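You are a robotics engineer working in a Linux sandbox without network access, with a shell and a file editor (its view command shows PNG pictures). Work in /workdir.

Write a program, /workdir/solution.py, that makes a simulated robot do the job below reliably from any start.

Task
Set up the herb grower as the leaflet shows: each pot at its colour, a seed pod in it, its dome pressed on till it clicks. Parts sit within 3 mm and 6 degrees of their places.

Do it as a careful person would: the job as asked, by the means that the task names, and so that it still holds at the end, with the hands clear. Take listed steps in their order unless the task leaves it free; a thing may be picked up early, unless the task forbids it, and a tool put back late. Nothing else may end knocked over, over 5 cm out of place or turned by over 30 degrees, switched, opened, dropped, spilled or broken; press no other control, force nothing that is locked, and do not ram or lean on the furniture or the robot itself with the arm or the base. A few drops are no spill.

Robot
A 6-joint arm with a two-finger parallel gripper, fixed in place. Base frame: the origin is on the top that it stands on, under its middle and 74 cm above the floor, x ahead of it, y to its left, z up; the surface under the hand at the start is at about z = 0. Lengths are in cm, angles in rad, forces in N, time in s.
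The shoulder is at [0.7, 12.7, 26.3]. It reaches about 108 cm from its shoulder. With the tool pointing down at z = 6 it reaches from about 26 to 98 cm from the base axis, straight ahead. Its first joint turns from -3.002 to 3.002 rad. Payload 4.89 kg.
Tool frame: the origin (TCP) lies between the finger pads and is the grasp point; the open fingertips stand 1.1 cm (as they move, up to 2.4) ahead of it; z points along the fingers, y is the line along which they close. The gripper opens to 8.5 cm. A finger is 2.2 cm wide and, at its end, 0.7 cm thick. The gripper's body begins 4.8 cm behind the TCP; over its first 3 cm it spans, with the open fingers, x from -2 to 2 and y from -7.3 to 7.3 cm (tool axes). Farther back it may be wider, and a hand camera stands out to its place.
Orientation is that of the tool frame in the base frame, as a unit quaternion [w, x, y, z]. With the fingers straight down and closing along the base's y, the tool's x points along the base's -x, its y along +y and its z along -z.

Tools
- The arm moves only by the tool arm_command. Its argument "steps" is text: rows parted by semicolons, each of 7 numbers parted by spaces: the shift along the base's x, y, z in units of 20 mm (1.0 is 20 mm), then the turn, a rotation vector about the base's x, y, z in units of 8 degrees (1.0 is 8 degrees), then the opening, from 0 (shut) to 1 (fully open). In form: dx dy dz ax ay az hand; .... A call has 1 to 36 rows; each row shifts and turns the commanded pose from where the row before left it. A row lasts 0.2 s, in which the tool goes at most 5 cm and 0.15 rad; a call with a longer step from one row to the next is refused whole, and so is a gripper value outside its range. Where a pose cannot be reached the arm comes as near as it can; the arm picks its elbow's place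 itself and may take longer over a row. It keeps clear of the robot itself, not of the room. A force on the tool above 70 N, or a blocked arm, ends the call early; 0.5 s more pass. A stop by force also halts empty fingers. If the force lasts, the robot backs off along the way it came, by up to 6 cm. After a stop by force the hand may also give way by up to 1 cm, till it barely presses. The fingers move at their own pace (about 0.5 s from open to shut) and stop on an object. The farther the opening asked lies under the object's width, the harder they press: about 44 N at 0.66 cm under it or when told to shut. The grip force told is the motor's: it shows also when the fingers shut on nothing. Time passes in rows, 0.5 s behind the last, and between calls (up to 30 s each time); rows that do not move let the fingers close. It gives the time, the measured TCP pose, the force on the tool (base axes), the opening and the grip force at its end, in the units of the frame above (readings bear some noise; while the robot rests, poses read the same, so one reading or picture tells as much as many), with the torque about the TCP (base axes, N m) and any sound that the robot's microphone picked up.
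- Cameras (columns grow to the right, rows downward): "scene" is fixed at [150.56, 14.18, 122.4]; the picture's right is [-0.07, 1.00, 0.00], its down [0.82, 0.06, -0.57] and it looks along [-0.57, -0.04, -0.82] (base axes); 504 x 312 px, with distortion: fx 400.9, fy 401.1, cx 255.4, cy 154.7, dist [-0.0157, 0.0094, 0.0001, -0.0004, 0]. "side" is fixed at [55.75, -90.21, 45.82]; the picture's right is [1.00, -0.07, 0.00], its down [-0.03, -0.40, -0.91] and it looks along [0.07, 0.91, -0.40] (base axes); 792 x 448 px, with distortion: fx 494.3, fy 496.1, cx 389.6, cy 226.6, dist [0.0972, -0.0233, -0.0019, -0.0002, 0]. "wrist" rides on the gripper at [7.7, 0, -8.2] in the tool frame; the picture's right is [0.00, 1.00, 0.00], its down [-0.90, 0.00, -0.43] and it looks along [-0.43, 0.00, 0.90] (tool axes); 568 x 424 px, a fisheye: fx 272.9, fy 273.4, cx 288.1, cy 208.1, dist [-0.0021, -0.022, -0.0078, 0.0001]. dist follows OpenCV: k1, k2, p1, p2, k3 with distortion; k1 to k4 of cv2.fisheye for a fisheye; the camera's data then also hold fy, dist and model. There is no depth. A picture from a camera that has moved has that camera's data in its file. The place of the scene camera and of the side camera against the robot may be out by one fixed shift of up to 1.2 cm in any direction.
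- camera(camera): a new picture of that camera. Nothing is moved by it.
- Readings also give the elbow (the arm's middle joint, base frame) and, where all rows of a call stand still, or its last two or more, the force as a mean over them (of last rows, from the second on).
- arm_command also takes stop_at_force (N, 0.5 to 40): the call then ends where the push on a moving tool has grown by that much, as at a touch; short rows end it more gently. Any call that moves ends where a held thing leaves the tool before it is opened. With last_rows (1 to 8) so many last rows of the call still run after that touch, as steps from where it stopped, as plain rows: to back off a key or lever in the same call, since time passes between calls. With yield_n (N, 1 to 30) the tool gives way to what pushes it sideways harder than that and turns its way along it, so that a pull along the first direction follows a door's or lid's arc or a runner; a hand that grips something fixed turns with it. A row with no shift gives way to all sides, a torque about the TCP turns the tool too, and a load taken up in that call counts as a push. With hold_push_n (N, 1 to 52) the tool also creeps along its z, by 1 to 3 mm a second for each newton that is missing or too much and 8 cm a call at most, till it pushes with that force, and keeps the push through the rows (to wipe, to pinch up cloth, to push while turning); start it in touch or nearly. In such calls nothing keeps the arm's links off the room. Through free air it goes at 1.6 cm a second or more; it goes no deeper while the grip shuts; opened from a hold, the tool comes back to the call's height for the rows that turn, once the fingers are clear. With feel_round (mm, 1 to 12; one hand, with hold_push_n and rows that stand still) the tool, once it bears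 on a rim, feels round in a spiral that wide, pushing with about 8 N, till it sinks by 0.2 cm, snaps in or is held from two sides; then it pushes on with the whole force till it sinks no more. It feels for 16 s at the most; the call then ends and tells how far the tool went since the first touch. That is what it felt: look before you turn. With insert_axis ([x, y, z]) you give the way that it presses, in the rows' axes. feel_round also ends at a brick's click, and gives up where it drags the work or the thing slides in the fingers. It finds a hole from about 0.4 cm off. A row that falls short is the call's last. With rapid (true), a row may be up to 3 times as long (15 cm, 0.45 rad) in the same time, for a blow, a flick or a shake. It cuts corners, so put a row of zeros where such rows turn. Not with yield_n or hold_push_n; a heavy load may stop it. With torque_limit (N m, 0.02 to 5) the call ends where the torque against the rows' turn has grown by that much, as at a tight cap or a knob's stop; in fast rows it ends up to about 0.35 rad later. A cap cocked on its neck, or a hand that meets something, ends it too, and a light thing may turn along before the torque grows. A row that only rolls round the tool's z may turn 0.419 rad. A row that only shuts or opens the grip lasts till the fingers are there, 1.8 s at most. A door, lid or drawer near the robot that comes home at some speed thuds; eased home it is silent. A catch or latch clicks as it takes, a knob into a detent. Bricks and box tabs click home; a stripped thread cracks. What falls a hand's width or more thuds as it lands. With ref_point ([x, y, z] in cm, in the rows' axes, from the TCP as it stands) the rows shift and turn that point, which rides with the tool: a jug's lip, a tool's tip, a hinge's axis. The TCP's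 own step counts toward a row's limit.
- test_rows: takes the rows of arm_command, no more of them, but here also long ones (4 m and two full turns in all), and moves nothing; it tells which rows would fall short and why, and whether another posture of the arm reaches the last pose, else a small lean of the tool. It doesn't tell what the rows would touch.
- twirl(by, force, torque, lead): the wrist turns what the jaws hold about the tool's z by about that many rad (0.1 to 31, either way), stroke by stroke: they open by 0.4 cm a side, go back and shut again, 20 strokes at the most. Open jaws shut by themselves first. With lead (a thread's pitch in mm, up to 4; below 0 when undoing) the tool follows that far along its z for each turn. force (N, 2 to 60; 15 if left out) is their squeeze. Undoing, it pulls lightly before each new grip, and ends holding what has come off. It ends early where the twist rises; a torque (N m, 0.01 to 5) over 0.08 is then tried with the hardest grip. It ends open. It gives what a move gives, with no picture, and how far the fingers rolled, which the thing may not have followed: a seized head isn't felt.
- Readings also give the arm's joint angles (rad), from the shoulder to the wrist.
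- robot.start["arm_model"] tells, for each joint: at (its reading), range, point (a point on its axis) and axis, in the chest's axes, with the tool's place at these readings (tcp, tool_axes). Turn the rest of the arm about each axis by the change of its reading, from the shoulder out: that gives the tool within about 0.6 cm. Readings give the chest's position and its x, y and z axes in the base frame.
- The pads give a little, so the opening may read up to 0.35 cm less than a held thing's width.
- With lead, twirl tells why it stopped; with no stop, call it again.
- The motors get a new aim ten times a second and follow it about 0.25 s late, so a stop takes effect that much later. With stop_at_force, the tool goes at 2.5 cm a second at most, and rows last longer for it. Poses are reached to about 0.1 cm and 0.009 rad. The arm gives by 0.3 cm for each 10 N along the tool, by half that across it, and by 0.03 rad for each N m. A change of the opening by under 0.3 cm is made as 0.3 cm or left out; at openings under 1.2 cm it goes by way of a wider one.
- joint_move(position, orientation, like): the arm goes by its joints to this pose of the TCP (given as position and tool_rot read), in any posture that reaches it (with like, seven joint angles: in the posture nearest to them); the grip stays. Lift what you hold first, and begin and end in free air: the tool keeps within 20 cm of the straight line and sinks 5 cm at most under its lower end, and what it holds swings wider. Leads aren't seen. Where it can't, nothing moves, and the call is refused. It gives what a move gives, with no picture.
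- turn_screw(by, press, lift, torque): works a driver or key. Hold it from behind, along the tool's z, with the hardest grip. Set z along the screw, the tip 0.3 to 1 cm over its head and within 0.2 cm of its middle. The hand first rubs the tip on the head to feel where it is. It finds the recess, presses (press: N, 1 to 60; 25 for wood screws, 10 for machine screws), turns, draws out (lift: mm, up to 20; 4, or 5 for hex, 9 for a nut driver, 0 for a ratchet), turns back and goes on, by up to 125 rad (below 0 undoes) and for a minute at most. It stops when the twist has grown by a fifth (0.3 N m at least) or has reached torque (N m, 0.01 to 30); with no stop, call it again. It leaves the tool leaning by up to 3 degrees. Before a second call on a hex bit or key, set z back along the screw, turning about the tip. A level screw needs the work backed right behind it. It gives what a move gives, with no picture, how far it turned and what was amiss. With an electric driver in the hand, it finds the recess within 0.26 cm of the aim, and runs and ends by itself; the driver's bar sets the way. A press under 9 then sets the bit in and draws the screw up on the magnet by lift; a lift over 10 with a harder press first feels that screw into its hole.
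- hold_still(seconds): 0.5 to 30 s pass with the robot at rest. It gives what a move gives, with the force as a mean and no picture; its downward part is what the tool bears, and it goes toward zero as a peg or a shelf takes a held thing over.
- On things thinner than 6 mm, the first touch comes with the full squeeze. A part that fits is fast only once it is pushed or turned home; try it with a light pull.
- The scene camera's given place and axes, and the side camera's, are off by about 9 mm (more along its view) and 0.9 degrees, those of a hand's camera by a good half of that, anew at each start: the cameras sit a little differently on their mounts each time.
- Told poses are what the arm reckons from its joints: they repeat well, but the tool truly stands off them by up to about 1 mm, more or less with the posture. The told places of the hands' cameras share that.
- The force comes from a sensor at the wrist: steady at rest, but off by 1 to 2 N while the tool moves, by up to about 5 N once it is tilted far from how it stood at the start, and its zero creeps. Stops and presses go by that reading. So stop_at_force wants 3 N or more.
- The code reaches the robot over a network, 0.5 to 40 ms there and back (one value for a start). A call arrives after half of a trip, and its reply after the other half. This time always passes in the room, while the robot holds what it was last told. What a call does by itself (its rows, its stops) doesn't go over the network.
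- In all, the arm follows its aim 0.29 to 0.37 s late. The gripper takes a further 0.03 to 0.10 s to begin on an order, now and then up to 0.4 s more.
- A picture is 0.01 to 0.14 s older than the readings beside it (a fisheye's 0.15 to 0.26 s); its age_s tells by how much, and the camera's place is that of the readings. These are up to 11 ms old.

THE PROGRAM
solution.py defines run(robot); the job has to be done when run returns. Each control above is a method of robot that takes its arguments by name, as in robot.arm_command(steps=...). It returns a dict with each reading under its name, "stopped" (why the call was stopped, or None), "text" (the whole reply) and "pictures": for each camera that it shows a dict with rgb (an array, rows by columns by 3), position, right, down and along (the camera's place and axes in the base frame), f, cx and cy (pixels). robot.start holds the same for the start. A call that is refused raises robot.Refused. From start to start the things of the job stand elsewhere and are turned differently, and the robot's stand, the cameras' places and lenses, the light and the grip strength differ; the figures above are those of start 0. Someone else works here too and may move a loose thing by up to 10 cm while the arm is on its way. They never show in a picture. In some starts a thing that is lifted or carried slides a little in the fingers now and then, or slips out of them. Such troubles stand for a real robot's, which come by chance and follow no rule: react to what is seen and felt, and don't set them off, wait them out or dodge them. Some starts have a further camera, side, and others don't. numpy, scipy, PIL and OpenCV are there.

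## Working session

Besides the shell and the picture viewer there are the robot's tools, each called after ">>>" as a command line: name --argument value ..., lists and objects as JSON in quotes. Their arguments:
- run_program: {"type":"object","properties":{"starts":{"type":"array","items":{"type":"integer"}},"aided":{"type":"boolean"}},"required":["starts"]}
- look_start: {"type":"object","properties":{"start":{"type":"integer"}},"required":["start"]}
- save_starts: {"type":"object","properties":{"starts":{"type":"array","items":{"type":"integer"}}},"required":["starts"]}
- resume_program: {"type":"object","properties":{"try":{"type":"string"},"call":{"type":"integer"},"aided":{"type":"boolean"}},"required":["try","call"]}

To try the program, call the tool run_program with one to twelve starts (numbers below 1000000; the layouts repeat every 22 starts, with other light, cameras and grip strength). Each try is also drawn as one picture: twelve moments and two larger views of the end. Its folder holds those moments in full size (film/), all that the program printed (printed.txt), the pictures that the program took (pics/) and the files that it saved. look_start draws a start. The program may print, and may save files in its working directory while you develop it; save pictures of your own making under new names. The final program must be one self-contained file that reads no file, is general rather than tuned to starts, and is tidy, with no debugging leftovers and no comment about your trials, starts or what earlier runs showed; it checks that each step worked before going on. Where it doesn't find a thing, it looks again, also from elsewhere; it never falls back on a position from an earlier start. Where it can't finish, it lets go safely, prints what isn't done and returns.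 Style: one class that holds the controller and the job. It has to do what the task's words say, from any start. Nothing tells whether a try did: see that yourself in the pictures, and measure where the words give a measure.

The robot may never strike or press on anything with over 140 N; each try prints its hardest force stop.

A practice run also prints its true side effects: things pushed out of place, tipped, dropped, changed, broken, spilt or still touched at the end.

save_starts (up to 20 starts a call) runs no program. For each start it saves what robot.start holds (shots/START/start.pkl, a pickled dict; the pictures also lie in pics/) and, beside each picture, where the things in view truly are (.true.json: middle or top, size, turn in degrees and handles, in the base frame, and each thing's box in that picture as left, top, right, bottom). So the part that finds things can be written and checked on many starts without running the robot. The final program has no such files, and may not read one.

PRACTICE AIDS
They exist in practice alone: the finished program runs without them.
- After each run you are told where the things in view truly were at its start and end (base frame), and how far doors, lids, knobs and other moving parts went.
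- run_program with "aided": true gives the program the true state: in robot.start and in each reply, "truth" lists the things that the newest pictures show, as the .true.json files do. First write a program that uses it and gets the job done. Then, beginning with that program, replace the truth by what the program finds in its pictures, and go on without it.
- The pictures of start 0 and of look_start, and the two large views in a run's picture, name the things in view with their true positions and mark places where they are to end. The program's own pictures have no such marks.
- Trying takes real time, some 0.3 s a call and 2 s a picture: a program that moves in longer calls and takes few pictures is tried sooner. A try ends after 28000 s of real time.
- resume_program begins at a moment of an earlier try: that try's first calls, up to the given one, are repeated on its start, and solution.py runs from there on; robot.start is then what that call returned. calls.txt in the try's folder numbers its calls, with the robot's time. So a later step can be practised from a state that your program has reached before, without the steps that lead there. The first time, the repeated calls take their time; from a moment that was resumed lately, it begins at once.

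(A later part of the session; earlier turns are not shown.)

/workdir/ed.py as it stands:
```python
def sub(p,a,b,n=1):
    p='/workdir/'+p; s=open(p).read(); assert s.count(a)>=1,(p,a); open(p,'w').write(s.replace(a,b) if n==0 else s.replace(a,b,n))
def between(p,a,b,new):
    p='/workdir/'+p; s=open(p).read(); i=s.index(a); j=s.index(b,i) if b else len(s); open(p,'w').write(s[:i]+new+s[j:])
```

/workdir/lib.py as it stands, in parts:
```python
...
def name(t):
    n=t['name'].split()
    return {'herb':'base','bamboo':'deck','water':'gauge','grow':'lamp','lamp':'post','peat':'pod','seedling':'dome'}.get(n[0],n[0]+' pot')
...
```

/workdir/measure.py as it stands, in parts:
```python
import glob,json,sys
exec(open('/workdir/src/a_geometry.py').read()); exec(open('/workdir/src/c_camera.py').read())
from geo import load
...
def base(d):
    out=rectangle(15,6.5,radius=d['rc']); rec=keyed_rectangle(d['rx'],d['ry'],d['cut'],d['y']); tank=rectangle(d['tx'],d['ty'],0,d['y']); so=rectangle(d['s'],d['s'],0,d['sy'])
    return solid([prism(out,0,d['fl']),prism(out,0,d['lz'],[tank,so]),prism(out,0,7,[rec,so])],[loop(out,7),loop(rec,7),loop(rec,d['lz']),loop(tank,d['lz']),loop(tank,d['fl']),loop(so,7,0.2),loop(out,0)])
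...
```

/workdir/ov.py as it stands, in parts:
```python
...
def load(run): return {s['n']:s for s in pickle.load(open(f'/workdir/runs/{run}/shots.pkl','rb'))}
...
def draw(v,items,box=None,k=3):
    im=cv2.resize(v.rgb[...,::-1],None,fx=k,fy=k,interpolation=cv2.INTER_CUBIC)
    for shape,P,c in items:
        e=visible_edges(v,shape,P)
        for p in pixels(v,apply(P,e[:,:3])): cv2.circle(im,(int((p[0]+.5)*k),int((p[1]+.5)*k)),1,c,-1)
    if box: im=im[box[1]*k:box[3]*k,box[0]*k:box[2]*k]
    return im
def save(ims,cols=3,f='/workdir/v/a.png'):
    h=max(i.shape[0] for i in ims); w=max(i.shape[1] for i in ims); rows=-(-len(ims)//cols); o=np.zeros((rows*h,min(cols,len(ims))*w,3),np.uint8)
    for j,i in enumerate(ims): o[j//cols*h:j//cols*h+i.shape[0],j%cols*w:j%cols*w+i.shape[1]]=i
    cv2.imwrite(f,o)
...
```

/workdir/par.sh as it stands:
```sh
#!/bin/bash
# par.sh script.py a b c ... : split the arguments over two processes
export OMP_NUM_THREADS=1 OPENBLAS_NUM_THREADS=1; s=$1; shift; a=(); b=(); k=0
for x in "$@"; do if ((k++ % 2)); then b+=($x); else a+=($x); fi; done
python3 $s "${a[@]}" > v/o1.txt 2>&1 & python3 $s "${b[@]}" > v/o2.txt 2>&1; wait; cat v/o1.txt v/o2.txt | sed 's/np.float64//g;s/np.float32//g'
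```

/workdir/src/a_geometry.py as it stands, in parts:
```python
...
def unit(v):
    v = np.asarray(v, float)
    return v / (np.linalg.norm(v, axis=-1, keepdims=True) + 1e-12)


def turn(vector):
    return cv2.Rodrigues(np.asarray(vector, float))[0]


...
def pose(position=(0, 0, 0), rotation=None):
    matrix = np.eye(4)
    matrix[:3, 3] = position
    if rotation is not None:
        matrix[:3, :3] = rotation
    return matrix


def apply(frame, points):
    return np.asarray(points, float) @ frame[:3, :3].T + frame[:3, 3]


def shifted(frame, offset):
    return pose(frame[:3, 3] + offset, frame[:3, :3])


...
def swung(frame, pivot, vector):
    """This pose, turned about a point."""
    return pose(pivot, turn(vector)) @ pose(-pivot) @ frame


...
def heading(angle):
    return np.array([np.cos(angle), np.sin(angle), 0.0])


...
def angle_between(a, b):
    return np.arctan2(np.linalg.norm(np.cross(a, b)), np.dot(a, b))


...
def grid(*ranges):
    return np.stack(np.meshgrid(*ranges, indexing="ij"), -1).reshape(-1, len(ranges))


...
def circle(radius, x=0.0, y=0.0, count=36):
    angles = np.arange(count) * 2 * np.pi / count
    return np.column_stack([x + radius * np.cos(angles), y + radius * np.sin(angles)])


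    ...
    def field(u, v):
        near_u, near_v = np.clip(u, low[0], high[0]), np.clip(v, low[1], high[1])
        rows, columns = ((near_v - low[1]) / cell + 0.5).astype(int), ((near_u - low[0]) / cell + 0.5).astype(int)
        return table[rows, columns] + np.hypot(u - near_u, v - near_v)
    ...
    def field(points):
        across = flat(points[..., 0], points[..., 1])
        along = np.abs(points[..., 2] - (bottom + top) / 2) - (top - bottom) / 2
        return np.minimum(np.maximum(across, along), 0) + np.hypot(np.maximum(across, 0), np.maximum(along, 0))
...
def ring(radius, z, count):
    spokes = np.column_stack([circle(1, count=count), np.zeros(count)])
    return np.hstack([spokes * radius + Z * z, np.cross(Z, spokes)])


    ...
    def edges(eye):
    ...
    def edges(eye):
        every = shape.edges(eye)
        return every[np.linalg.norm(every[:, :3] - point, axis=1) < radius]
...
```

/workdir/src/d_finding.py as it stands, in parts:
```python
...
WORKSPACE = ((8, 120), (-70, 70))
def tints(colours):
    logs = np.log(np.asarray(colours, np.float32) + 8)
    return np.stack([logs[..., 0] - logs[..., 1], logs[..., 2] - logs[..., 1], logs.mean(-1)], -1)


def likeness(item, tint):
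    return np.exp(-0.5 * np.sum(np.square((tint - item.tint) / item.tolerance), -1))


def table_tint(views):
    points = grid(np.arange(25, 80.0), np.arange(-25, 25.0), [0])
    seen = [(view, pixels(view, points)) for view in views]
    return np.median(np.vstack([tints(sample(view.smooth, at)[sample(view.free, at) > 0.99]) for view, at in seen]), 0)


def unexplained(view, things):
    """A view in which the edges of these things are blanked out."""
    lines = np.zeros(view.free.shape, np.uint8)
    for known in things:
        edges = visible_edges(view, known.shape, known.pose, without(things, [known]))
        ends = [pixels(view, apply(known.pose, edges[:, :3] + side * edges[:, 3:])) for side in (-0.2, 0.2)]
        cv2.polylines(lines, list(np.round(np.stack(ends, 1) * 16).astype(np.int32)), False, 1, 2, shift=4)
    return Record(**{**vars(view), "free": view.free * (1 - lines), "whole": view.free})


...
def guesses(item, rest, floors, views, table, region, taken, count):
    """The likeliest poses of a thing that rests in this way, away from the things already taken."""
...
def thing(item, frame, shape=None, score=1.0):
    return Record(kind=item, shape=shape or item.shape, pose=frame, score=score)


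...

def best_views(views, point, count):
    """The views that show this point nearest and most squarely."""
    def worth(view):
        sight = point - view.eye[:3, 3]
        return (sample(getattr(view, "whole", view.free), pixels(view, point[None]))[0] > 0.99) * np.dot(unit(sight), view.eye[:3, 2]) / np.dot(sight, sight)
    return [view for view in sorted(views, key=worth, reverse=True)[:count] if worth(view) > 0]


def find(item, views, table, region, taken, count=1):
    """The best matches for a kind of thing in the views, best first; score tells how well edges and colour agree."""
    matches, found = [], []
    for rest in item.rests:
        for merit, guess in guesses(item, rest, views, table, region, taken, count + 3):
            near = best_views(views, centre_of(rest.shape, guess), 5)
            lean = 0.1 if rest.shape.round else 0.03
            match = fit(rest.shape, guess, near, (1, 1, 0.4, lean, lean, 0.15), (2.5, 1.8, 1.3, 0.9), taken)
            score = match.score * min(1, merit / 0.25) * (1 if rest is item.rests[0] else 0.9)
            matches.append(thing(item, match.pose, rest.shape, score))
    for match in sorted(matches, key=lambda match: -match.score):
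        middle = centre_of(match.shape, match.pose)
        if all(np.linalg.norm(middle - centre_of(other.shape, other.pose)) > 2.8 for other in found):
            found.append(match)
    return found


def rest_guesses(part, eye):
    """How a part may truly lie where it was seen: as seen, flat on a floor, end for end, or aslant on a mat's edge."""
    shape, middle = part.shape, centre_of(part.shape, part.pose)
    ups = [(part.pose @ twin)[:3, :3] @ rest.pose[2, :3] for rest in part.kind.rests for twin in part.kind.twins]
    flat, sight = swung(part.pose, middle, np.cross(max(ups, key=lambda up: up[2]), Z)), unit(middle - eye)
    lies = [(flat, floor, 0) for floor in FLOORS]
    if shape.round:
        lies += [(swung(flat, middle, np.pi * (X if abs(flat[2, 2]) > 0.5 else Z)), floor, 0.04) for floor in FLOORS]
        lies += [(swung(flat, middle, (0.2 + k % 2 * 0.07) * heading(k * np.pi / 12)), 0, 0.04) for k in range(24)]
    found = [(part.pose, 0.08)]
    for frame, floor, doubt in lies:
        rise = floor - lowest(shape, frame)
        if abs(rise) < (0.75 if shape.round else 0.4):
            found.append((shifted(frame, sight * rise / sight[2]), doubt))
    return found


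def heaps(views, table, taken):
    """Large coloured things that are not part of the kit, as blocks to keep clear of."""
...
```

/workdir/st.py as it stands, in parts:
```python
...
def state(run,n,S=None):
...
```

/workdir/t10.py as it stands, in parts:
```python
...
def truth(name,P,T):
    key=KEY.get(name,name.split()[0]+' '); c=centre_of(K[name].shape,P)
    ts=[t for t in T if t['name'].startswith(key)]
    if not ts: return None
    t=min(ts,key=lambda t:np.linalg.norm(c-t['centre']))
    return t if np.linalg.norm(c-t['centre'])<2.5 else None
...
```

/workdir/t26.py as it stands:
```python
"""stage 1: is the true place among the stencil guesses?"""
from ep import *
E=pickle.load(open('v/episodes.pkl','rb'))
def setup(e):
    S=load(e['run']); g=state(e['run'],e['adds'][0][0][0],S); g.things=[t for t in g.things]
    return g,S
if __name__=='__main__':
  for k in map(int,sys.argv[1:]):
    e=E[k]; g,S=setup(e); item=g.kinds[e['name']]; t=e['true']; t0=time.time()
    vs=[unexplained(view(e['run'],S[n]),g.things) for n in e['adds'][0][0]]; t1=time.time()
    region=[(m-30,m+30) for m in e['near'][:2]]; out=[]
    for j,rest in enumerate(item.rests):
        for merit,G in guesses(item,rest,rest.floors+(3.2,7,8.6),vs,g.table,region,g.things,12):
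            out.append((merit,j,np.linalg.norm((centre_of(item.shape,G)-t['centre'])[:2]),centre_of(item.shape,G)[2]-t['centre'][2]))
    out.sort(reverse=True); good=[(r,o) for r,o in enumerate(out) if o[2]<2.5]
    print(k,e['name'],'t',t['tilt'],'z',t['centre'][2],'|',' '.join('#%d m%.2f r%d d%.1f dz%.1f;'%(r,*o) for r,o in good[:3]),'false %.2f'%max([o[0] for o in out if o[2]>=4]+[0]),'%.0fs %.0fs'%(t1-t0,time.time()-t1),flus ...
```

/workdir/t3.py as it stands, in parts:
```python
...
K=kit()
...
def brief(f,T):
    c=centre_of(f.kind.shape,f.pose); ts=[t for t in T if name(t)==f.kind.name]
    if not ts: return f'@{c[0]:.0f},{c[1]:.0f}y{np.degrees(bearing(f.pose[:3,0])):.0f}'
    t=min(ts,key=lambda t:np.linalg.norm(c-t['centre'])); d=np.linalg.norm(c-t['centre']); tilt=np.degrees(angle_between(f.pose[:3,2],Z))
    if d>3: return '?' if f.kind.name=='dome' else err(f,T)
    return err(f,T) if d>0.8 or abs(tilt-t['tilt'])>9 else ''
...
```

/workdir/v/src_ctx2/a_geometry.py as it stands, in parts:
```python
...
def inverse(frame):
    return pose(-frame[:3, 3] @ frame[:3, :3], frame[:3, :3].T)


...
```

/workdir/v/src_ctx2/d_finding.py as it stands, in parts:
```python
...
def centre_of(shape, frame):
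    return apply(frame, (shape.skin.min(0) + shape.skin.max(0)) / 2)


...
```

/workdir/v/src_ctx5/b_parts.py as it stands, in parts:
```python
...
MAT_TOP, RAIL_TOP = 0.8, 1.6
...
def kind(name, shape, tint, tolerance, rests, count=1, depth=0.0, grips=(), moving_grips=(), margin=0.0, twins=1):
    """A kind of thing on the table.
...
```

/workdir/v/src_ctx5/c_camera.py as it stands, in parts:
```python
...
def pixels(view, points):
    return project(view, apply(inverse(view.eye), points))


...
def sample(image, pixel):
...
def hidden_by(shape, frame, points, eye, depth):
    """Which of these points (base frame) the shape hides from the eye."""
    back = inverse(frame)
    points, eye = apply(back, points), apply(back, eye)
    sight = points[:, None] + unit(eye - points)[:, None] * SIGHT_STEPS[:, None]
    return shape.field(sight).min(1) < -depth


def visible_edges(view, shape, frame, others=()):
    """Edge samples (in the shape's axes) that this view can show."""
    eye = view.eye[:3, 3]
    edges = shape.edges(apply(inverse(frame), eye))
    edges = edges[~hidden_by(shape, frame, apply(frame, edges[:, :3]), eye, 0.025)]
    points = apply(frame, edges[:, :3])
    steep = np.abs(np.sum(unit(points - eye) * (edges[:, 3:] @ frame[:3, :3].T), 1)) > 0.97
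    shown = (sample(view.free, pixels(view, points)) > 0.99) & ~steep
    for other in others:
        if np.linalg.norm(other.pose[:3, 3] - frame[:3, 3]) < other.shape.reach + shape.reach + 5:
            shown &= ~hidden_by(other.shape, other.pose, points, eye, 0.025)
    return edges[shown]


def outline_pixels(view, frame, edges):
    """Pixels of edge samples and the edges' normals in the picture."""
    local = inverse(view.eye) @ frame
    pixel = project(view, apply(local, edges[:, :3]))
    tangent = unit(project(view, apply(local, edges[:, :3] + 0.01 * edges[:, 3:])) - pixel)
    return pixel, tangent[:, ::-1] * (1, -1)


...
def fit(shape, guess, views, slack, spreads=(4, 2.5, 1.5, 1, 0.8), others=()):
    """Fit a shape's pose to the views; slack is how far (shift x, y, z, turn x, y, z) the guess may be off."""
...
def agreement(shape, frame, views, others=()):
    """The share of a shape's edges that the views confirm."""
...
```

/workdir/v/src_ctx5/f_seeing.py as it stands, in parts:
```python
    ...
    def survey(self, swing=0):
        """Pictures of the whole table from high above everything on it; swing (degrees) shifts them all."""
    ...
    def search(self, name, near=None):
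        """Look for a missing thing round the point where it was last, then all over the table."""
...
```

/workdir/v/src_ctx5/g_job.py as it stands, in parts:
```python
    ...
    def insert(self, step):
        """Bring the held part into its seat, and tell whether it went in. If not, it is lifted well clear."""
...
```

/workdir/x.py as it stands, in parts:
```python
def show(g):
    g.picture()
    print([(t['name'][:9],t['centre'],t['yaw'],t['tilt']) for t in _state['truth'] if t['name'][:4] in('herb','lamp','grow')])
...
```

```bash
cd /workdir && cat > /tmp/e2.py <<'EOF'
import sys; sys.path.insert(0,'/workdir')
from ed import *
between('src/d_finding.py','def find(item','def rest_guesses(','''def paint(part, views, table, others):
    """How like its own colour the views are where this part should show."""
    core = apply(part.pose, 0.7 * part.shape.skin + 0.3 * centre_of(part.shape, pose()))
    core = core[part.shape.field(apply(inverse(part.pose), core)) < 0]
    shares = [[0]]
    for view in views:
        at = pixels(view, core)
        shown = (sample(view.free, at) > 0.99) & ~hidden(core, view, others)
        shares.append(likeness(part.kind, tints(sample(view.smooth, at[shown])) - table))
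    return np.concatenate(shares).mean()


def misfit(part, others):
    """How deep a part would reach into the table or into other things, or how high it would hover over them."""
    skin = apply(part.pose, part.shape.skin)
    gap = min([other.shape.field(apply(inverse(other.pose), skin)).min() for other in others] + [skin[:, 2].min()])
    return max(-gap, min(gap, skin[:, 2].min() - RAIL_TOP))


def find(item, views, table, region, taken, count=1, perches=()):
    """The best matches for a kind of thing in the views, best first; score tells how well edges and colour agree.
    Perches are further heights to look on, where a thing may also have come to rest aslant."""
    blanked = [unexplained(view, taken) for view in views]

    def match(shape, guess, play):
        near = best_views(blanked, centre_of(shape, guess), 4)
        lean = play * (1 if shape.round else 0.3)
        fitted = fit(shape, guess, near, (1, 1, 4 * play, lean, lean, 0.15), (2.5, 1.8, 1.3, 0.9), taken)
        part = thing(item, fitted.pose, shape)
        part.terms = fitted.score, paint(part, near, table, taken), misfit(part, taken)
        part.score = fitted.score * min(1, 0.4 + 2 * part.terms[1]) - 0.2 * max(0, part.terms[2] - 0.4)
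        return part

    def settle(part):
        middle, frame = centre_of(part.shape, part.pose), part.pose
        spins = [angle * axis for axis in frame[:3, :2].T for angle in (-0.45, 0.45)]
        spins += [np.pi * axis for axis in frame[:3, :1 if part.shape.round else 3].T]
        trials = [swung(frame, middle, spin) for spin in spins]
        trials += [shifted(frame, step * axis) for step in (-1.3, 1.3) for axis in (frame[:3, 2], Z)]
        best = max((match(part.shape, trial, 0.25) for trial in trials), key=score)
        return settle(best) if best.score > part.score + 0.015 else part

    matches = [match(rest.shape, guess, 0.1) for rest in item.rests
               for floors in (rest.floors, perches) for _, guess in guesses(item, rest, floors, blanked, table, region, taken, count + 3)]
    matches = distinct(matches)
    return distinct([settle(part) for part in matches[:count + 2]]) if perches else matches


def score(part):
    return part.score


def distinct(parts):
    """The best of these matches at each place, best first."""
    found = []
    for part in sorted(parts, key=score, reverse=True):
        middle = centre_of(part.shape, part.pose)
        if all(np.linalg.norm(middle - centre_of(other.shape, other.pose)) > 2.8 for other in found):
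            found.append(part)
    return found


''')
sub('src/c_camera.py','''def visible_edges(view''','''def hidden(points, view, things):
    """Which of these points any of the things hides in a view."""
    covered = np.zeros(len(points), bool)
    for other in things:
        near = np.linalg.norm(points - other.pose[:3, 3], axis=1) < other.shape.reach + 5
        if near.any():
            covered[near] |= hidden_by(other.shape, other.pose, points[near], view.eye[:3, 3], 0.025)
    return covered


def visible_edges(view''')
between('src/c_camera.py','''    shown = (sample(view.free, pixels(view, points)) > 0.99) & ~steep''','''def outline_pixels''','''    return edges[(sample(view.free, pixels(view, points)) > 0.99) & ~steep & ~hidden(points, view, others)]


''')
EOF
python3 /tmp/e2.py; cat > t27.py <<'EOF'
"""find on the search episodes"""
from t26 import *
def run_one(k,which=0):
    e=E[k]; g,S=setup(e); item=g.kinds[e['name']]; t=e['true']; t0=time.time()
    vs=[view(e['run'],S[n]) for n in e['adds'][which][0]]
    region=[(m-30,m+30) for m in e['near'][:2]] if len(vs)<5 else WORKSPACE
    F=find(item,vs,g.table,region,g.things,1,(3.2,7,8.6))
    def d(f): return np.linalg.norm(centre_of(item.shape,f.pose)-t['centre']) if t else 99
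    def s(f): return '%.2f(e%.2f p%.2f m%.1f)'%(f.score,*f.terms)+(' d%.1f t%.0f'%(d(f),np.degrees(angle_between(f.pose[:3,2],Z))) if d(f)<6 else ' @%.0f,%.0f,%.0f'%tuple(centre_of(item.shape,f.pose)))
    ok=t and F and d(F[0])<.7 and (abs(np.degrees(angle_between(F[0].pose[:3,2],Z))-t['tilt'])<12 or e['name']=='post')
    print(k,'ok ' if ok else 'BAD',e['name'][:6],*(('t%d z%.0f'%(t['tilt'],t['centre'][2]),) if t else ()),'|',' ; '.join(s(f) for f in F[:2]),'%.0fs'%(time.time()-t0),flush=True)
    return F,g,vs
if __name__=='__main__':
  for a in sys.argv[1:]: run_one(*map(int,a.split('.')))
EOF
./par.sh t27.py 9 23 27 32 172 51 39 59 97 126 44 47 48 60 62 71 74 82 113 115 130 68 79 80 94 24 127 100 70 162 55 69| sort -n
```

```text
9 ok  dome t180 z9 | 0.65(e0.65 p0.44 m0.1) d0.1 t177 ; 0.17(e0.23 p0.17 m-0.4) @42,-7,2 2s
23 BAD dome t159 z9 | 0.45(e0.45 p0.41 m0.0) d0.5 t179 ; 0.33(e0.33 p0.68 m0.3) @26,-25,3 2s
24 ok  dome t180 z2 | 0.75(e0.75 p0.58 m-0.1) d0.1 t178 ; 0.36(e0.40 p0.25 m0.0) @44,1,9 2s
27 BAD dome t130 z9 | 0.50(e0.50 p0.40 m0.1) d5.4 t180 ; 0.37(e0.38 p0.51 m0.4) d0.9 t1 1s
32 BAD dome t144 z10 | 0.59(e0.59 p0.39 m0.2) @44,1,9 ; 0.54(e0.54 p0.40 m0.0) d5.5 t177 2s
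39 BAD gauge t85 z1 | 0.48(e0.48 p0.44 m-0.2) d4.0 t87 ; 0.45(e0.45 p0.77 m-0.1) d0.2 t86 2s
44 BAD yellow t0 z11 | 0.45(e0.45 p0.31 m0.3) d0.5 t22 ; 0.14(e0.14 p0.36 m0.1) @61,7,9 3s
47 BAD pod t0 z10 | 0.53(e0.54 p0.65 m0.4) @55,-1,3 ; 0.49(e0.49 p0.57 m0.1) d0.2 t0 2s
48 BAD pod t85 z1 | 0.71(e0.71 p0.40 m0.1) @53,-2,10 ; 0.65(e0.65 p0.64 m-0.0) d0.2 t86 2s
51 ok  dome t0 z2 | 0.72(e0.72 p0.75 m0.3) d0.2 t3 ; 0.38(e0.38 p0.64 m-0.2) @61,1,2 2s
55 BAD lamp t161 z1 | 0.59(e0.59 p0.77 m0.4) d1.9 t26 ; 0.29(e0.29 p0.45 m-0.1) d5.4 t1 4s
59 BAD gauge t18 z6 | 0.24(e0.24 p0.90 m-0.8) @106,33,5 ; 0.22(e0.22 p0.40 m0.2) @76,34,1 2s
60 BAD green  t18 z10 | 0.35(e0.35 p0.62 m0.0) d0.5 t3 ; 0.24(e0.24 p0.70 m0.2) d4.1 t1 2s
62 ok  yellow t75 z2 | 0.36(e0.50 p0.16 m0.1) d0.1 t74 ; 0.20(e0.20 p0.36 m0.2) @31,9,11 3s
68 BAD post t90 z4 | 0.56(e0.56 p0.92 m-0.1) @116,30,2 ; 0.43(e0.43 p0.32 m0.2) @67,31,1 3s
69 ok  deck t180 z0 | 0.67(e0.67 p0.57 m0.1) d0.1 t179 ; 0.51(e0.51 p0.57 m-0.2) d2.9 t0 4s
70 ok  gauge t85 z2 | 0.51(e0.51 p0.82 m-0.5) d0.2 t85 ; 0.33(e0.33 p0.60 m-0.4) d4.0 t84 3s
71 BAD green  t2 z10 | 0.36(e0.36 p0.54 m0.2) d1.5 t2 ; 0.10(e0.18 p0.09 m0.1) @40,10,9 3s
74 ok  red po t127 z9 | 0.64(e0.64 p0.65 m0.3) d0.1 t126 ; 0.14(e0.36 p0.00 m0.4) @66,-5,3 4s
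79 BAD post t90 z4 | 0.55(e0.55 p0.95 m-0.1) @114,32,2 ; 0.32(e0.34 p0.44 m0.5) @71,33,1 3s
80 BAD deck t25 z3 | 0.28(e0.28 p0.52 m-0.1) @79,-13,1 ; 0.28(e0.38 p0.19 m0.4) d1.0 t0 5s
82 ok  green  t0 z10 | 0.57(e0.57 p0.52 m0.0) d0.0 t0 ; 0.33(e0.37 p0.35 m0.6) @49,-7,3 4s
94 ok  deck t0 z7 | 0.84(e0.84 p0.38 m0.0) d0.1 t0 ; 0.55(e0.55 p0.40 m0.0) d6.0 t0 5s
97 ok  gauge t85 z1 | 0.54(e0.54 p0.61 m-0.0) d0.2 t86 ; 0.33(e0.33 p0.54 m-0.4) @88,14,1 2s
100 BAD yellow t0 z11 | 0.41(e0.41 p0.32 m0.3) d0.8 t32 ; 0.20(e0.24 p0.39 m0.6) @60,7,6 3s
113 BAD yellow t49 z8 | 0.41(e0.44 p0.26 m0.0) d2.0 t179 ; 0.32(e0.32 p0.38 m0.1) d3.0 t176 4s
115 BAD red po t102 z9 | 0.34(e0.34 p0.74 m0.1) d3.0 t178 ; 0.26(e0.26 p0.73 m0.1) d0.7 t75 3s
126 BAD gauge t85 z1 | 0.50(e0.50 p0.83 m-0.3) @104,30,4 ; 0.27(e0.27 p0.79 m-0.8) @106,30,5 2s
127 ok  green  t0 z10 | 0.59(e0.59 p0.61 m0.0) d0.1 t1 ; 0.15(e0.21 p0.16 m0.0) d5.1 t179 3s
130 ok  yellow t75 z9 | 0.62(e0.63 p0.29 m0.1) d0.1 t76 ; 0.21(e0.25 p0.31 m0.6) @43,-15,3 3s
162 ok  gauge t85 z1 | 0.62(e0.62 p0.53 m0.1) d0.1 t88 ; 0.38(e0.38 p0.81 m0.1) @90,14,3 2s
172 ok  dome t0 z9 | 0.68(e0.68 p0.60 m0.1) d0.0 t1 ; 0.57(e0.61 p0.88 m0.6) @54,-3,2 2s
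```

```bash
cd /workdir && cat > t28.py <<'EOF'
"""score at the true pose (tilt direction by brute force), with overlays"""
from t26 import *
def true_fit(e,g,vs):
    item=g.kinds[e['name']]; t=e['true']; c=np.array(t['centre'],float); sh=item.shape; near=best_views(vs,c,4); R=[]
    for a in np.arange(24)*np.pi/12:
      for R0 in ([turn(Z*np.radians(t['yaw']))] if not sh.round and e['name']!='post' else [np.eye(3)]):
        F=pose(rotation=turn(heading(a)*np.radians(t['tilt']))@R0); F=shifted(F,c-centre_of(sh,F))
        R.append(fit(sh,F,near,(.15,.15,.15,.06,.06,.06),(1.8,1.3,.9),g.things))
    return max(R,key=score),near
if __name__=='__main__':
  ims=[]
  for k in map(int,sys.argv[1:]):
    e=E[k]; g,S=setup(e); vs=[unexplained(view(e['run'],S[n]),g.things) for n in e['adds'][0][0]]
    m,near=true_fit(e,g,vs); item=g.kinds[e['name']]; P=thing(item,m.pose); c=centre_of(item.shape,m.pose)
    print(k,e['name'],'e%.2f p%.2f m%.1f'%(m.score,paint(P,near,g.table,g.things),misfit(P,g.things)),len(near))
    if not near: continue
    v=near[0]; p=pixels(v,c[None])[0]; r=int(273*(item.shape.reach*.6+2)/np.linalg.norm(c-v.eye[:3,3])); kk=220/(2*r)
    for src in (v.rgb[...,::-1]*(.5+.5*v.free[...,None]),np.repeat(255*likeness(item,tints(v.smooth)-g.table)[...,None],3,2)):
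        im=cv2.resize(cv2.getRectSubPix(np.uint8(src),(2*r,2*r),tuple(map(float,p))),(220,220),interpolation=cv2.INTER_CUBIC)
        for q in pixels(v,apply(m.pose,visible_edges(v,item.shape,m.pose,g.things)[:,:3])): cv2.circle(im,tuple(np.int32((q-p)*kk+110)),1,(255,0,0),-1)
        cv2.putText(im,str(k),(3,14),0,.5,(0,0,255)); ims.append(im)
  save(ims,6)
EOF
python3 t28.py 113 115 60 44 71 23 27 32 59 80 68 39
```

```text
113 yellow pot e0.53 p0.28 m-0.0 3
115 red pot e0.53 p0.73 m0.2 3
60 green pot e0.54 p0.63 m0.1 3
44 yellow pot e0.68 p0.30 m-0.0 2
71 green pot e0.52 p0.51 m0.6 3
23 dome e0.52 p0.42 m0.0 3
27 dome e0.48 p0.50 m0.1 3
32 dome e0.61 p0.44 m0.1 3
59 gauge e0.50 p0.55 m0.3 2
80 deck e0.82 p0.20 m-0.0 1
68 post e0.24 p0.54 m0.4 2
39 gauge e0.47 p0.75 m-0.0 2
```

View /workdir/v/a.png

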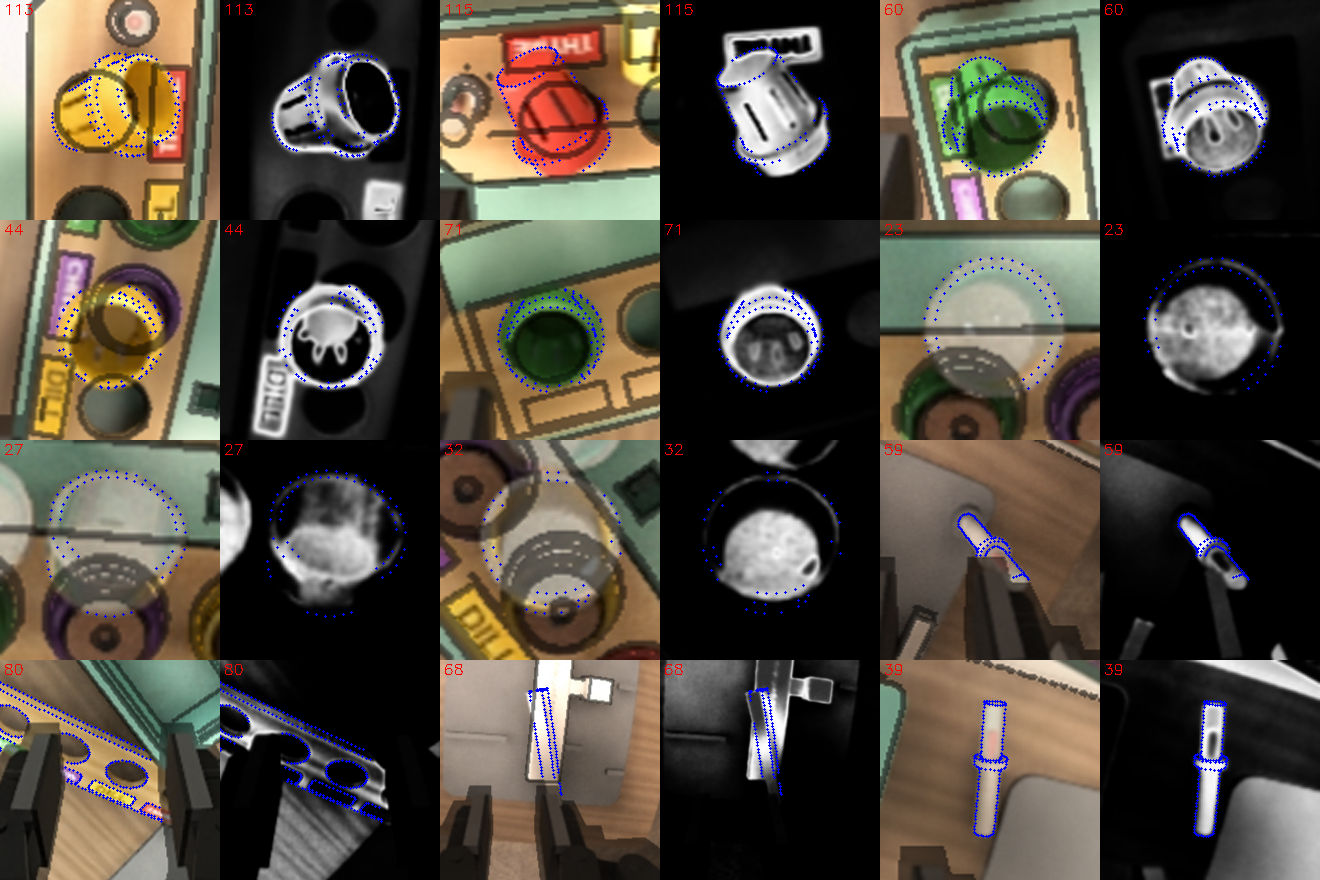

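```bash
cd /workdir && cat > /tmp/e3.py <<'EOF'
import sys; sys.path.insert(0,'/workdir')
from ed import *
between('src/d_finding.py','def find(item','def rest_guesses(','''def match(item, shape, guess, views, table, taken, rough=False):
    """A thing fitted to the views from a guess. Its score tells how sure that is, its rank which of two is better."""
    near, lean = best_views(views, centre_of(shape, guess), 5), 0.1 if shape.round else 0.03
    if rough:
        guess = fit(shape, guess, near, (1.5, 1.5, 1.5, 0.001, 0.001, 0.001), (5,), taken).pose
    fitted = fit(shape, guess, near, (1, 1, 0.4, lean, lean, 0.15), (2.5, 1.8, 1.3, 0.9), taken)
    part = thing(item, fitted.pose, shape)
    colour, fault = paint(part, near, table, taken), 0.25 * max(0, misfit(part, taken) - 0.4)
    part.terms = fitted.score, colour, misfit(part, taken)
    part.score = fitted.score * min(1, 0.4 + 2 * colour) - fault
    part.rank = part.score * (0.7 + colour)
    return part


def distinct(parts):
    """The best of these matches at each place, best first."""
    found = []
    for part in sorted(parts, key=lambda part: -part.rank):
        middle = centre_of(part.shape, part.pose)
        if all(np.linalg.norm(middle - centre_of(other.shape, other.pose)) > 2.8 for other in found):
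            found.append(part)
    return found


def find(item, views, table, region, taken, count=1, perches=()):
    """The best matches for a kind of thing that rests on the table, or on something as high as one of the perches."""
    return distinct(match(item, rest.shape, guess, views, table, taken)
                    for rest in item.rests for floors in (rest.floors, perches)
                    for _, guess in guesses(item, rest, floors, views, table, region, taken, count + 3))


def settle(part, views, table, taken):
    """The best match near a rough one for a part that may have come to rest in any way."""
    shape, frame = part.kind.shape, part.pose
    angles = np.arange(8) * np.pi / 7 if shape.round else (0, 0.2, 0.4, np.pi)
    spins = [angle * frame[:3, :3] @ axis for angle in angles
             for axis in ring(1, 0, int(1 + 12 * np.sin(angle)) if shape.round else 4)[:, :3]]
    trials = [match(part.kind, shape, swung(frame, centre_of(shape, frame), spin), views, table, taken, True) for spin in spins]
    best = distinct([part] + trials)[0]
    return distinct([best, match(part.kind, best.shape, best.pose, views, table, taken)])[0]


''')
between('src/d_finding.py','def best_views(','def paint(','''def best_views(views, point, count):
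    """The views that show the surroundings of this point nearest and most squarely."""
    def worth(view):
        sight = point - view.eye[:3, 3]
        shown = sample(view.free, pixels(view, point + grid(*[(-2, 0, 2)] * 3))).mean()
        return shown * np.dot(unit(sight), view.eye[:3, 2]) / np.dot(sight, sight)
    return [view for view in sorted(views, key=worth, reverse=True)[:count] if worth(view) > 0]


''')
sub('src/d_finding.py',', "whole": view.free})','})')
sub('t27.py','''    F=find(item,vs,g.table,region,g.things,1,(3.2,7,8.6))''','''    vs=[unexplained(v,g.things) for v in vs]; F=find(item,vs,g.table,region,g.things,1,(3.2,7,8.6))
    F=distinct(settle(f,vs,g.table,g.things) for f in F[:3])''')
EOF
python3 /tmp/e3.py; ./par.sh t27.py 9 23 27 32 172 51 39 97 126 44 47 48 60 62 71 74 82 113 115 130 68 79 80 94 127 100 70 162 55 69| sort -n; cat > /tmp/v.py <<'EOF'
import sys; sys.path.insert(0,'/workdir')
from t27 import *
ims=[]
for k in (68,126):
    F,g,vs=run_one(k); v=best_views(vs,centre_of(F[0].shape,F[0].pose),1)[0]
    ims.append(draw(v,[(f.shape,f.pose,(0,0,255)) for f in F[:2]]+[(t.shape,t.pose,(0,255,0)) for t in g.things if t.kind.name in('post','lamp')],k=1))
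save(ims)
EOF
python3 /tmp/v.py >/dev/null
```

```text
9 ok  dome t180 z9 | 0.65(e0.65 p0.44 m0.1) d0.1 t176 ; 0.18(e0.25 p0.16 m-0.6) @42,-7,3 7s
23 ok  dome t159 z9 | 0.47(e0.47 p0.42 m0.1) d0.2 t158 ; 0.29(e0.29 p0.49 m0.2) @32,-30,5 7s
27 BAD dome t130 z9 | 0.62(e0.62 p0.44 m0.0) d5.2 t160 ; 0.55(e0.55 p0.49 m0.3) d0.3 t127 7s
32 BAD dome t144 z10 | 0.54(e0.54 p0.46 m0.1) d5.0 t149 ; 0.55(e0.55 p0.42 m0.1) @44,1,9 9s
39 ok  gauge t85 z1 | 0.46(e0.46 p0.77 m-0.0) d0.1 t86 ; 0.43(e0.43 p0.49 m-0.3) d4.0 t86 12s
44 ok  yellow t0 z11 | 0.66(e0.66 p0.33 m0.1) d0.2 t1 ; 0.15(e0.15 p0.56 m-0.0) @42,19,11 14s
47 BAD pod t0 z10 | 0.59(e0.60 p0.73 m0.4) @56,-0,3 ; 0.58(e0.58 p0.56 m0.1) d0.1 t2 10s
48 BAD pod t85 z1 | 0.64(e0.64 p0.83 m0.2) @55,-2,5 ; 0.65(e0.65 p0.64 m0.1) d0.1 t85 9s
51 ok  dome t0 z2 | 0.73(e0.73 p0.75 m0.2) d0.1 t2 ; 0.39(e0.39 p0.64 m-0.2) @61,1,2 9s
55 BAD lamp t161 z1 | 0.59(e0.59 p0.77 m0.3) d1.9 t24 ; 0.35(e0.35 p0.41 m0.3) d5.4 t13 7s
60 ok  green  t18 z10 | 0.52(e0.52 p0.63 m0.1) d0.2 t22 ; 0.12(e0.29 p0.00 m0.2) @63,12,5 13s
62 ok  yellow t75 z2 | 0.34(e0.48 p0.15 m-0.0) d0.1 t75 ; 0.22(e0.22 p0.35 m0.2) @30,10,10 15s
68 BAD post t90 z4 | 0.44(e0.44 p0.75 m0.1) @116,30,2 ; 0.44(e0.44 p0.65 m-0.3) @112,29,4 4s
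69 ok  deck t180 z0 | 0.74(e0.74 p0.51 m0.2) d0.1 t179 ; 0.52(e0.52 p0.57 m0.1) d3.0 t1 8s
70 ok  gauge t85 z2 | 0.52(e0.52 p0.82 m-0.4) d0.1 t86 ; 0.33(e0.33 p0.60 m-0.4) d4.0 t84 16s
71 ok  green  t2 z10 | 0.47(e0.49 p0.51 m0.5) d0.2 t0 ; 0.25(e0.42 p0.14 m0.6) @40,10,6 16s
74 ok  red po t127 z9 | 0.65(e0.65 p0.66 m0.4) d0.1 t125 ; 0.27(e0.33 p0.53 m0.6) d4.6 t103 15s
79 BAD post t90 z4 | 0.57(e0.57 p0.95 m0.4) @113,32,2 ; 0.38(e0.50 p0.89 m0.9) @68,32,1 5s
80 ok  deck t25 z3 | 0.83(e0.83 p0.30 m-0.1) d0.1 t25 ; 0.31(e0.34 p0.52 m0.5) @79,-13,0 9s
82 ok  green  t0 z10 | 0.57(e0.57 p0.54 m0.1) d0.1 t1 13s
94 ok  deck t0 z7 | 0.84(e0.84 p0.38 m0.0) d0.1 t1 ; 0.55(e0.55 p0.40 m0.0) d6.0 t0 10s
97 ok  gauge t85 z1 | 0.55(e0.55 p0.61 m0.1) d0.2 t86 ; 0.34(e0.34 p0.67 m-0.3) @84,18,2 9s
100 ok  yellow t0 z11 | 0.70(e0.70 p0.30 m0.1) d0.1 t1 ; 0.20(e0.24 p0.39 m0.6) @60,7,6 14s
113 ok  yellow t49 z8 | 0.45(e0.45 p0.32 m0.2) d0.2 t53 14s
115 ok  red po t102 z9 | 0.58(e0.58 p0.73 m0.0) d0.2 t100 13s
126 BAD gauge t85 z1 | 0.33(e0.33 p0.85 m0.4) @104,30,4 ; 0.25(e0.25 p0.78 m0.2) @98,7,1 10s
127 ok  green  t0 z10 | 0.59(e0.59 p0.61 m0.0) d0.1 t1 ; 0.15(e0.15 p0.52 m0.4) d3.2 t78 13s
130 ok  yellow t75 z9 | 0.62(e0.64 p0.29 m0.1) d0.2 t76 ; 0.18(e0.18 p0.54 m0.3) @33,8,12 15s
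162 ok  gauge t85 z1 | 0.62(e0.62 p0.53 m0.1) d0.2 t87 ; 0.37(e0.37 p0.82 m-0.1) @90,14,1 10s
172 ok  dome t0 z9 | 0.69(e0.69 p0.59 m0.1) d0.1 t0 ; 0.48(e0.57 p0.88 m0.8) @54,-3,2 7s
```

View /workdir/v/a.png

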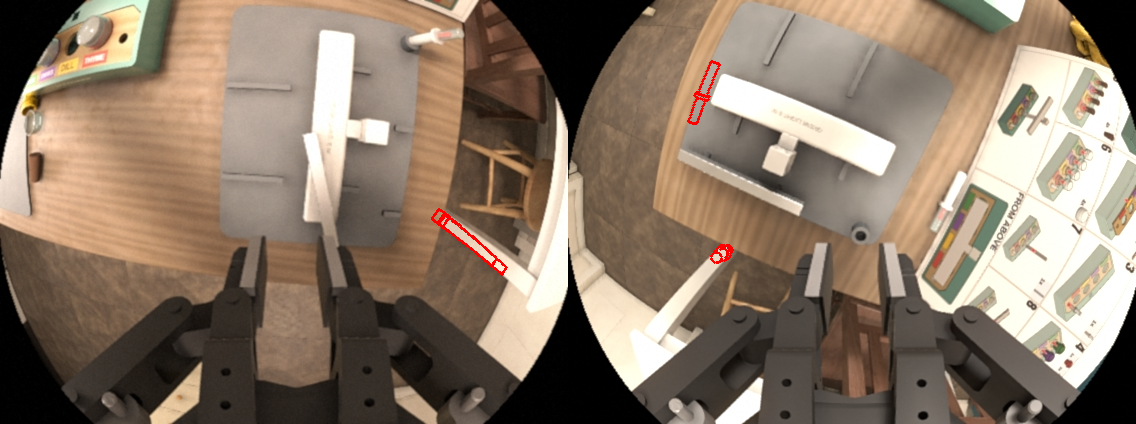

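```bash
cd /workdir && cat > t3b.py <<'EOF'
from t3 import *
for i in map(int,sys.argv[1:]):
    t0=time.time(); T=truth(i); taken=[]; vs=survey(i,np.load(f'v/mount{i}.npy'))[:10]; tb=table_tint(vs); out=[]
    for n in ['base','deck','leaflet','heap','lamp','post','gauge','green pot','purple pot','yellow pot','red pot','pod','dome']:
        if n=='heap': taken+=heaps(vs,tb,taken); continue
        c=4 if n in('pod','dome') else 1
        f=find(K[n],[unexplained(v,taken) for v in vs],tb,WORKSPACE,taken,c); taken+=f[:c]
        b=[brief(x,T) for x in f[:c]] if n!='leaflet' else []
        if n=='dome' and '?' in b: b.remove('?')
        out.append(n[:2]+'%d/%d'%(100*min(x.score for x in f[:c]),100*max([x.score for x in f[c:]]+[0]))+''.join(b))
    print(i,' '.join(out),f'{time.time()-t0:.0f}s',flush=True)
EOF
./par.sh t3b.py $(seq 0 21) | sort -n
```

```text
0 ba74/35 de75/53 le88/25 la68/50 po59/24 ga47/24 gr53/22 pu50/23 ye56/20 re58/16 po69/21 do49/11 28s
1 ba74/34 de82/58 le67/36 la73/66 po71/29 ga47/25 gr57/24 pu62/24 ye49/15 re60/13 po62/25 do53/7 28s
2 ba79/39 de80/57 le78/51 la70/51 po67/21 ga50/24 gr56/26 pu53/24 ye52/16 re65/14 po76/24 do53/8 28s
3 ba76/26 de79/58 le68/43 la70/53 po71/15 ga48/16 gr59/24 pu53/24 ye50/16 re61/14 po75/27 do52/10 28s
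4 ba70/29 de71/52 le75/39 la65/51 po64/39 ga47/24 gr54/23 pu47/23 ye50/15 re51/13 po67/35 do48/9 28s
5 ba81/37 de80/58 le90/28 la69/52 po67/25 ga51/24 gr61/24 pu61/24 ye54/18 re63/14 po77/19 do53/9 28s
6 ba72/28 de75/53 le86/45 la66/51 po60/34 ga42/19 gr50/22 pu52/21 ye50/17 re57/14 po69/16 do51/16 29s
7 ba78/34 de77/53 le89/43 la65/49 po64/30 ga48/23 gr56/26 pu60/26 ye65/23 re58/14 po72/19 do50/7 29s
8 ba72/35 de77/56 le72/28 la70/52 po69/19 ga48/27 gr53/23 pu52/23 ye54/19 re59/16 po75/33 do53/10 27s
9 ba72/34 de70/51 le73/28 la66/51 po58/16 ga39/21 gr49/21 pu52/20 ye54/17 re53/13 po70/21 do47/10 28s
10 ba75/35 de76/56 le75/22 la67/50 po51/17 ga24/18@[ 26. -20.   1.]t90 gr51/22 pu50/22 ye48/16 re56/15 po76/28 do46/14 28s
11 ba77/40 de78/56 le67/45 la66/54 po63/28 ga45/24 gr56/24 pu55/24 ye51/24 re60/14 po78/22 do54/6 28s
12 ba71/32 de73/49 le74/47 la64/47 po59/16 ga48/27 gr52/20 pu49/21 ye46/17 re51/14 po77/22 do53/11 28s
13 ba80/40 de82/57 le81/29 la70/52 po68/28 ga27/27@[ 52. -28.   1.]t90 gr58/25 pu63/25 ye59/24 re62/15 po65/26 do58/9 28s
14 ba80/38 de81/59 le83/39 la73/58 po66/24 ga47/26 gr59/24 pu55/25 ye55/17 re60/15 po79/23 do54/6 28s
15 ba79/26 de78/59 le70/41 la68/52 po68/18 ga39/24 gr62/24 pu57/25 ye60/24 re60/14 po76/36 do53/7[-0.04 0.04 -0.77]t179/0 28s
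16 ba76/32 de80/55 le82/47 la68/57 po65/28 ga49/23 gr54/22 pu55/23 ye47/17 re57/15 po74/26 do50/7 28s
17 ba74/31 de71/52 le87/45 la66/51 po57/26 ga43/18 gr51/22 pu55/23 ye49/16 re56/13 po52/22 do52/7 27s
18 ba72/36 de73/55 le84/37 la62/46 po50/24 ga45/19 gr49/22 pu54/22 ye54/22 re55/13 po64/17 do49/6 28s
19 ba75/36 de76/57 le89/34 la66/50 po62/27 ga44/26 gr59/25 pu61/23 ye60/25 re63/13 po60/19 do45/9[0.23 -0.49 -0.15]t5/15 27s
20 ba77/36 de78/58 le89/40 la68/51 po66/24 ga47/24 gr59/23 pu58/24 ye67/16 re58/14 po77/25 do55/7 27s
21 ba81/38 de81/59 le72/41 la72/53 po67/16 ga46/24 gr62/25 pu61/25 ye62/22 re61/14 po76/20 do47/10 27s
```

```bash
cd /workdir && cat > /tmp/g.py <<'EOF'
import sys; sys.path.insert(0,'/workdir')
from t3 import *
for i in (10,13,9,15):
    T=truth(i); taken=[]; vs=survey(i,np.load(f'v/mount{i}.npy'))[:10]; tb=table_tint(vs)
    for n in ['base','deck','leaflet','heap','lamp','post']:
        taken+=heaps(vs,tb,taken) if n=='heap' else find(K[n],[unexplained(v,taken) for v in vs],tb,WORKSPACE,taken,1)[:1]
    c=[t for t in T if name(t)=='gauge'][0]['centre']; item=K['gauge']; r=item.rests[0]; bv=[unexplained(v,taken) for v in vs]
    G=guesses(item,r,r.floors,bv,tb,WORKSPACE,taken,10)
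    print(i,c,[(round(float(m),2),P[:2,3].round().tolist()) for m,P in G[:7]])
    m=match(item,r.shape,pose((c[0],c[1],.8)),bv,tb,taken); print('  ',np.round(m.terms,2),len(best_views(bv,np.array(c),5)))
EOF
python3 /tmp/g.py
```

```text
10 [89.3, 39.0, 5.4] [(0.29, [36.0, -36.0]), (0.25, [47.0, -44.0]), (0.23, [96.0, 26.0]), (0.22, [31.0, -31.0]), (0.22, [26.0, -25.0]), (0.19, [36.0, -25.0]), (0.19, [89.0, 39.0])]
   [ 0.48  0.59 -0.73] 5
13 [91.5, 37.4, 5.4] [(0.3, [35.0, -39.0]), (0.24, [30.0, -34.0]), (0.23, [32.0, -48.0]), (0.23, [24.0, -27.0]), (0.22, [91.0, 37.0]), (0.19, [35.0, -26.0]), (0.18, [30.0, -39.0])]
   [ 0.57  0.61 -0.77] 5
9 [91.3, 41.1, 5.4] [(0.28, [91.0, 41.0]), (0.24, [41.0, -33.0]), (0.21, [41.0, -26.0]), (0.2, [32.0, -38.0]), (0.19, [36.0, -28.0]), (0.19, [32.0, -18.0]), (0.18, [46.0, -30.0])]
   [ 0.4   0.6  -0.76] 5
15 [88.5, 37.3, 5.4] [(0.29, [42.0, -44.0]), (0.26, [38.0, -37.0]), (0.22, [89.0, 38.0]), (0.22, [110.0, 26.0]), (0.21, [26.0, -25.0]), (0.2, [33.0, -31.0]), (0.19, [95.0, 12.0])]
   [ 0.46  0.66 -0.76] 3
```

```bash
cd /workdir && cat t23.py | head -30; cat > t29.py <<'EOF'
"""edge score and paint at seats: with the part in (true) and, in the last picture before it went in, of the next empty seat (false)"""
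from ep import *
import collections
R=collections.defaultdict(list)
for run in sys.argv[1:]:
    S=load(run); step=None
    for l in open(f'runs/{run}/log.txt'):
        m=re.search(r' c(\d+) +seated ([a-z]+(?: pot)?)<(\S+) (\S+) (\S+) .*-> True',l)
        if not m: continue
        call,name=int(m[1]),m[2]; n=max(k for k in S if S[k]['call']<=call)
        while S[n-1]['held'] is None: n-=1
        g=state(run,n,S); v=view(run,S[n]); item=g.kinds[name]; at=np.array(m.groups()[2:],float)
        nx=S.get(n+3) or S[max(S)]; P=min((P for q,P in nx['things'] if q==name),key=lambda P:np.linalg.norm(P[:3,3]-at))
        others=[t for t in g.things if np.linalg.norm(t.pose[:3,3]-P[:3,3])>2.5 or t.kind.name!=name]
        key=name.split()[-1] if 'yel' not in name else 'yellow'
        R[key].append((agreement(item.shape,P,[v],others),paint(thing(item,P),[v],g.table,others)))
        if key in('pot','pod','dome'):
            Q=shifted(P,g.base.pose[:3,0]*6)
            if not any(t.kind.name.split()[-1]==key and np.linalg.norm((t.pose-Q)[:3,3])<2 for t in g.things) and apply(inverse(g.base.pose),Q[:3,3])[0]<9:
                f=fit(item.shape,Q,[v],(0.15,0.15,0.05,0.03,0.03,0.02),(3.1,2,1.3,.9),g.things)
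                R[key+' empty'].append((f.score,paint(thing(item,f.pose),[v],g.table,g.things)))
for k,a in sorted(R.items()): a=np.array(a); print(k,len(a),'e',np.percentile(a[:,0],(0,10,50,100)).round(2),'p',np.percentile(a[:,1],(0,10,50,100)).round(2))
EOF
python3 t29.py $(ls runs | grep ^018)
```

```text
import re,sys,numpy as np
R={}
for run in sys.argv[1:]:
    name=None
    for l in open(f'runs/{run}/log.txt'):
        m=re.search(r'>> install (\w+)( pot)?',l)
        if m: name='pot' if m[2] else m[1]
        m=re.search(r'note seated fit([\d.]+)<(\S+) (\S+) (\S+) tilt(\S+) yaw(\S+)> <(\S+) (\S+) (\S+) ',l)
        if m:
            v=list(map(float,m.groups())); R.setdefault(name,[]).append((v[0],np.hypot(v[1]-v[6],v[2]-v[7]),v[3]-v[8],v[4]))
for n,a in R.items():
    a=np.array(a); print(n,len(a),'score,horiz,dz,tilt  min',np.round(a.min(0),2),'med',np.round(np.median(a,0),2),'max',np.round(a.max(0),2))
deck 12 e [0.8  0.82 0.86 0.89] p [0.27 0.3  0.39 0.43]
dome 49 e [0.28 0.36 0.59 0.7 ] p [0.41 0.68 0.83 0.92]
dome empty 36 e [0.22 0.3  0.4  0.53] p [0. 0. 0. 0.]
gauge 12 e [0.33 0.41 0.55 0.6 ] p [0.24 0.52 0.57 0.69]
lamp 9 e [0.15 0.16 0.22 0.23] p [0.25 0.28 0.44 0.58]
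pod 48 e [0.24 0.29 0.49 0.69] p [0. 0. 0. 0.]
pod empty 36 e [0.14 0.18 0.31 0.52] p [0. 0. 0. 0.]
post 9 e [0.47 0.58 0.63 0.76] p [0.   0.   0.02 0.57]
pot 36 e [0.52 0.61 0.67 0.73] p [0.29 0.33 0.42 0.82]
pot empty 24 e [0.11 0.14 0.19 0.23] p [0.   0.   0.01 0.07]
yellow 12 e [0.45 0.57 0.67 0.72] p [0.09 0.11 0.14 0.2 ]
```

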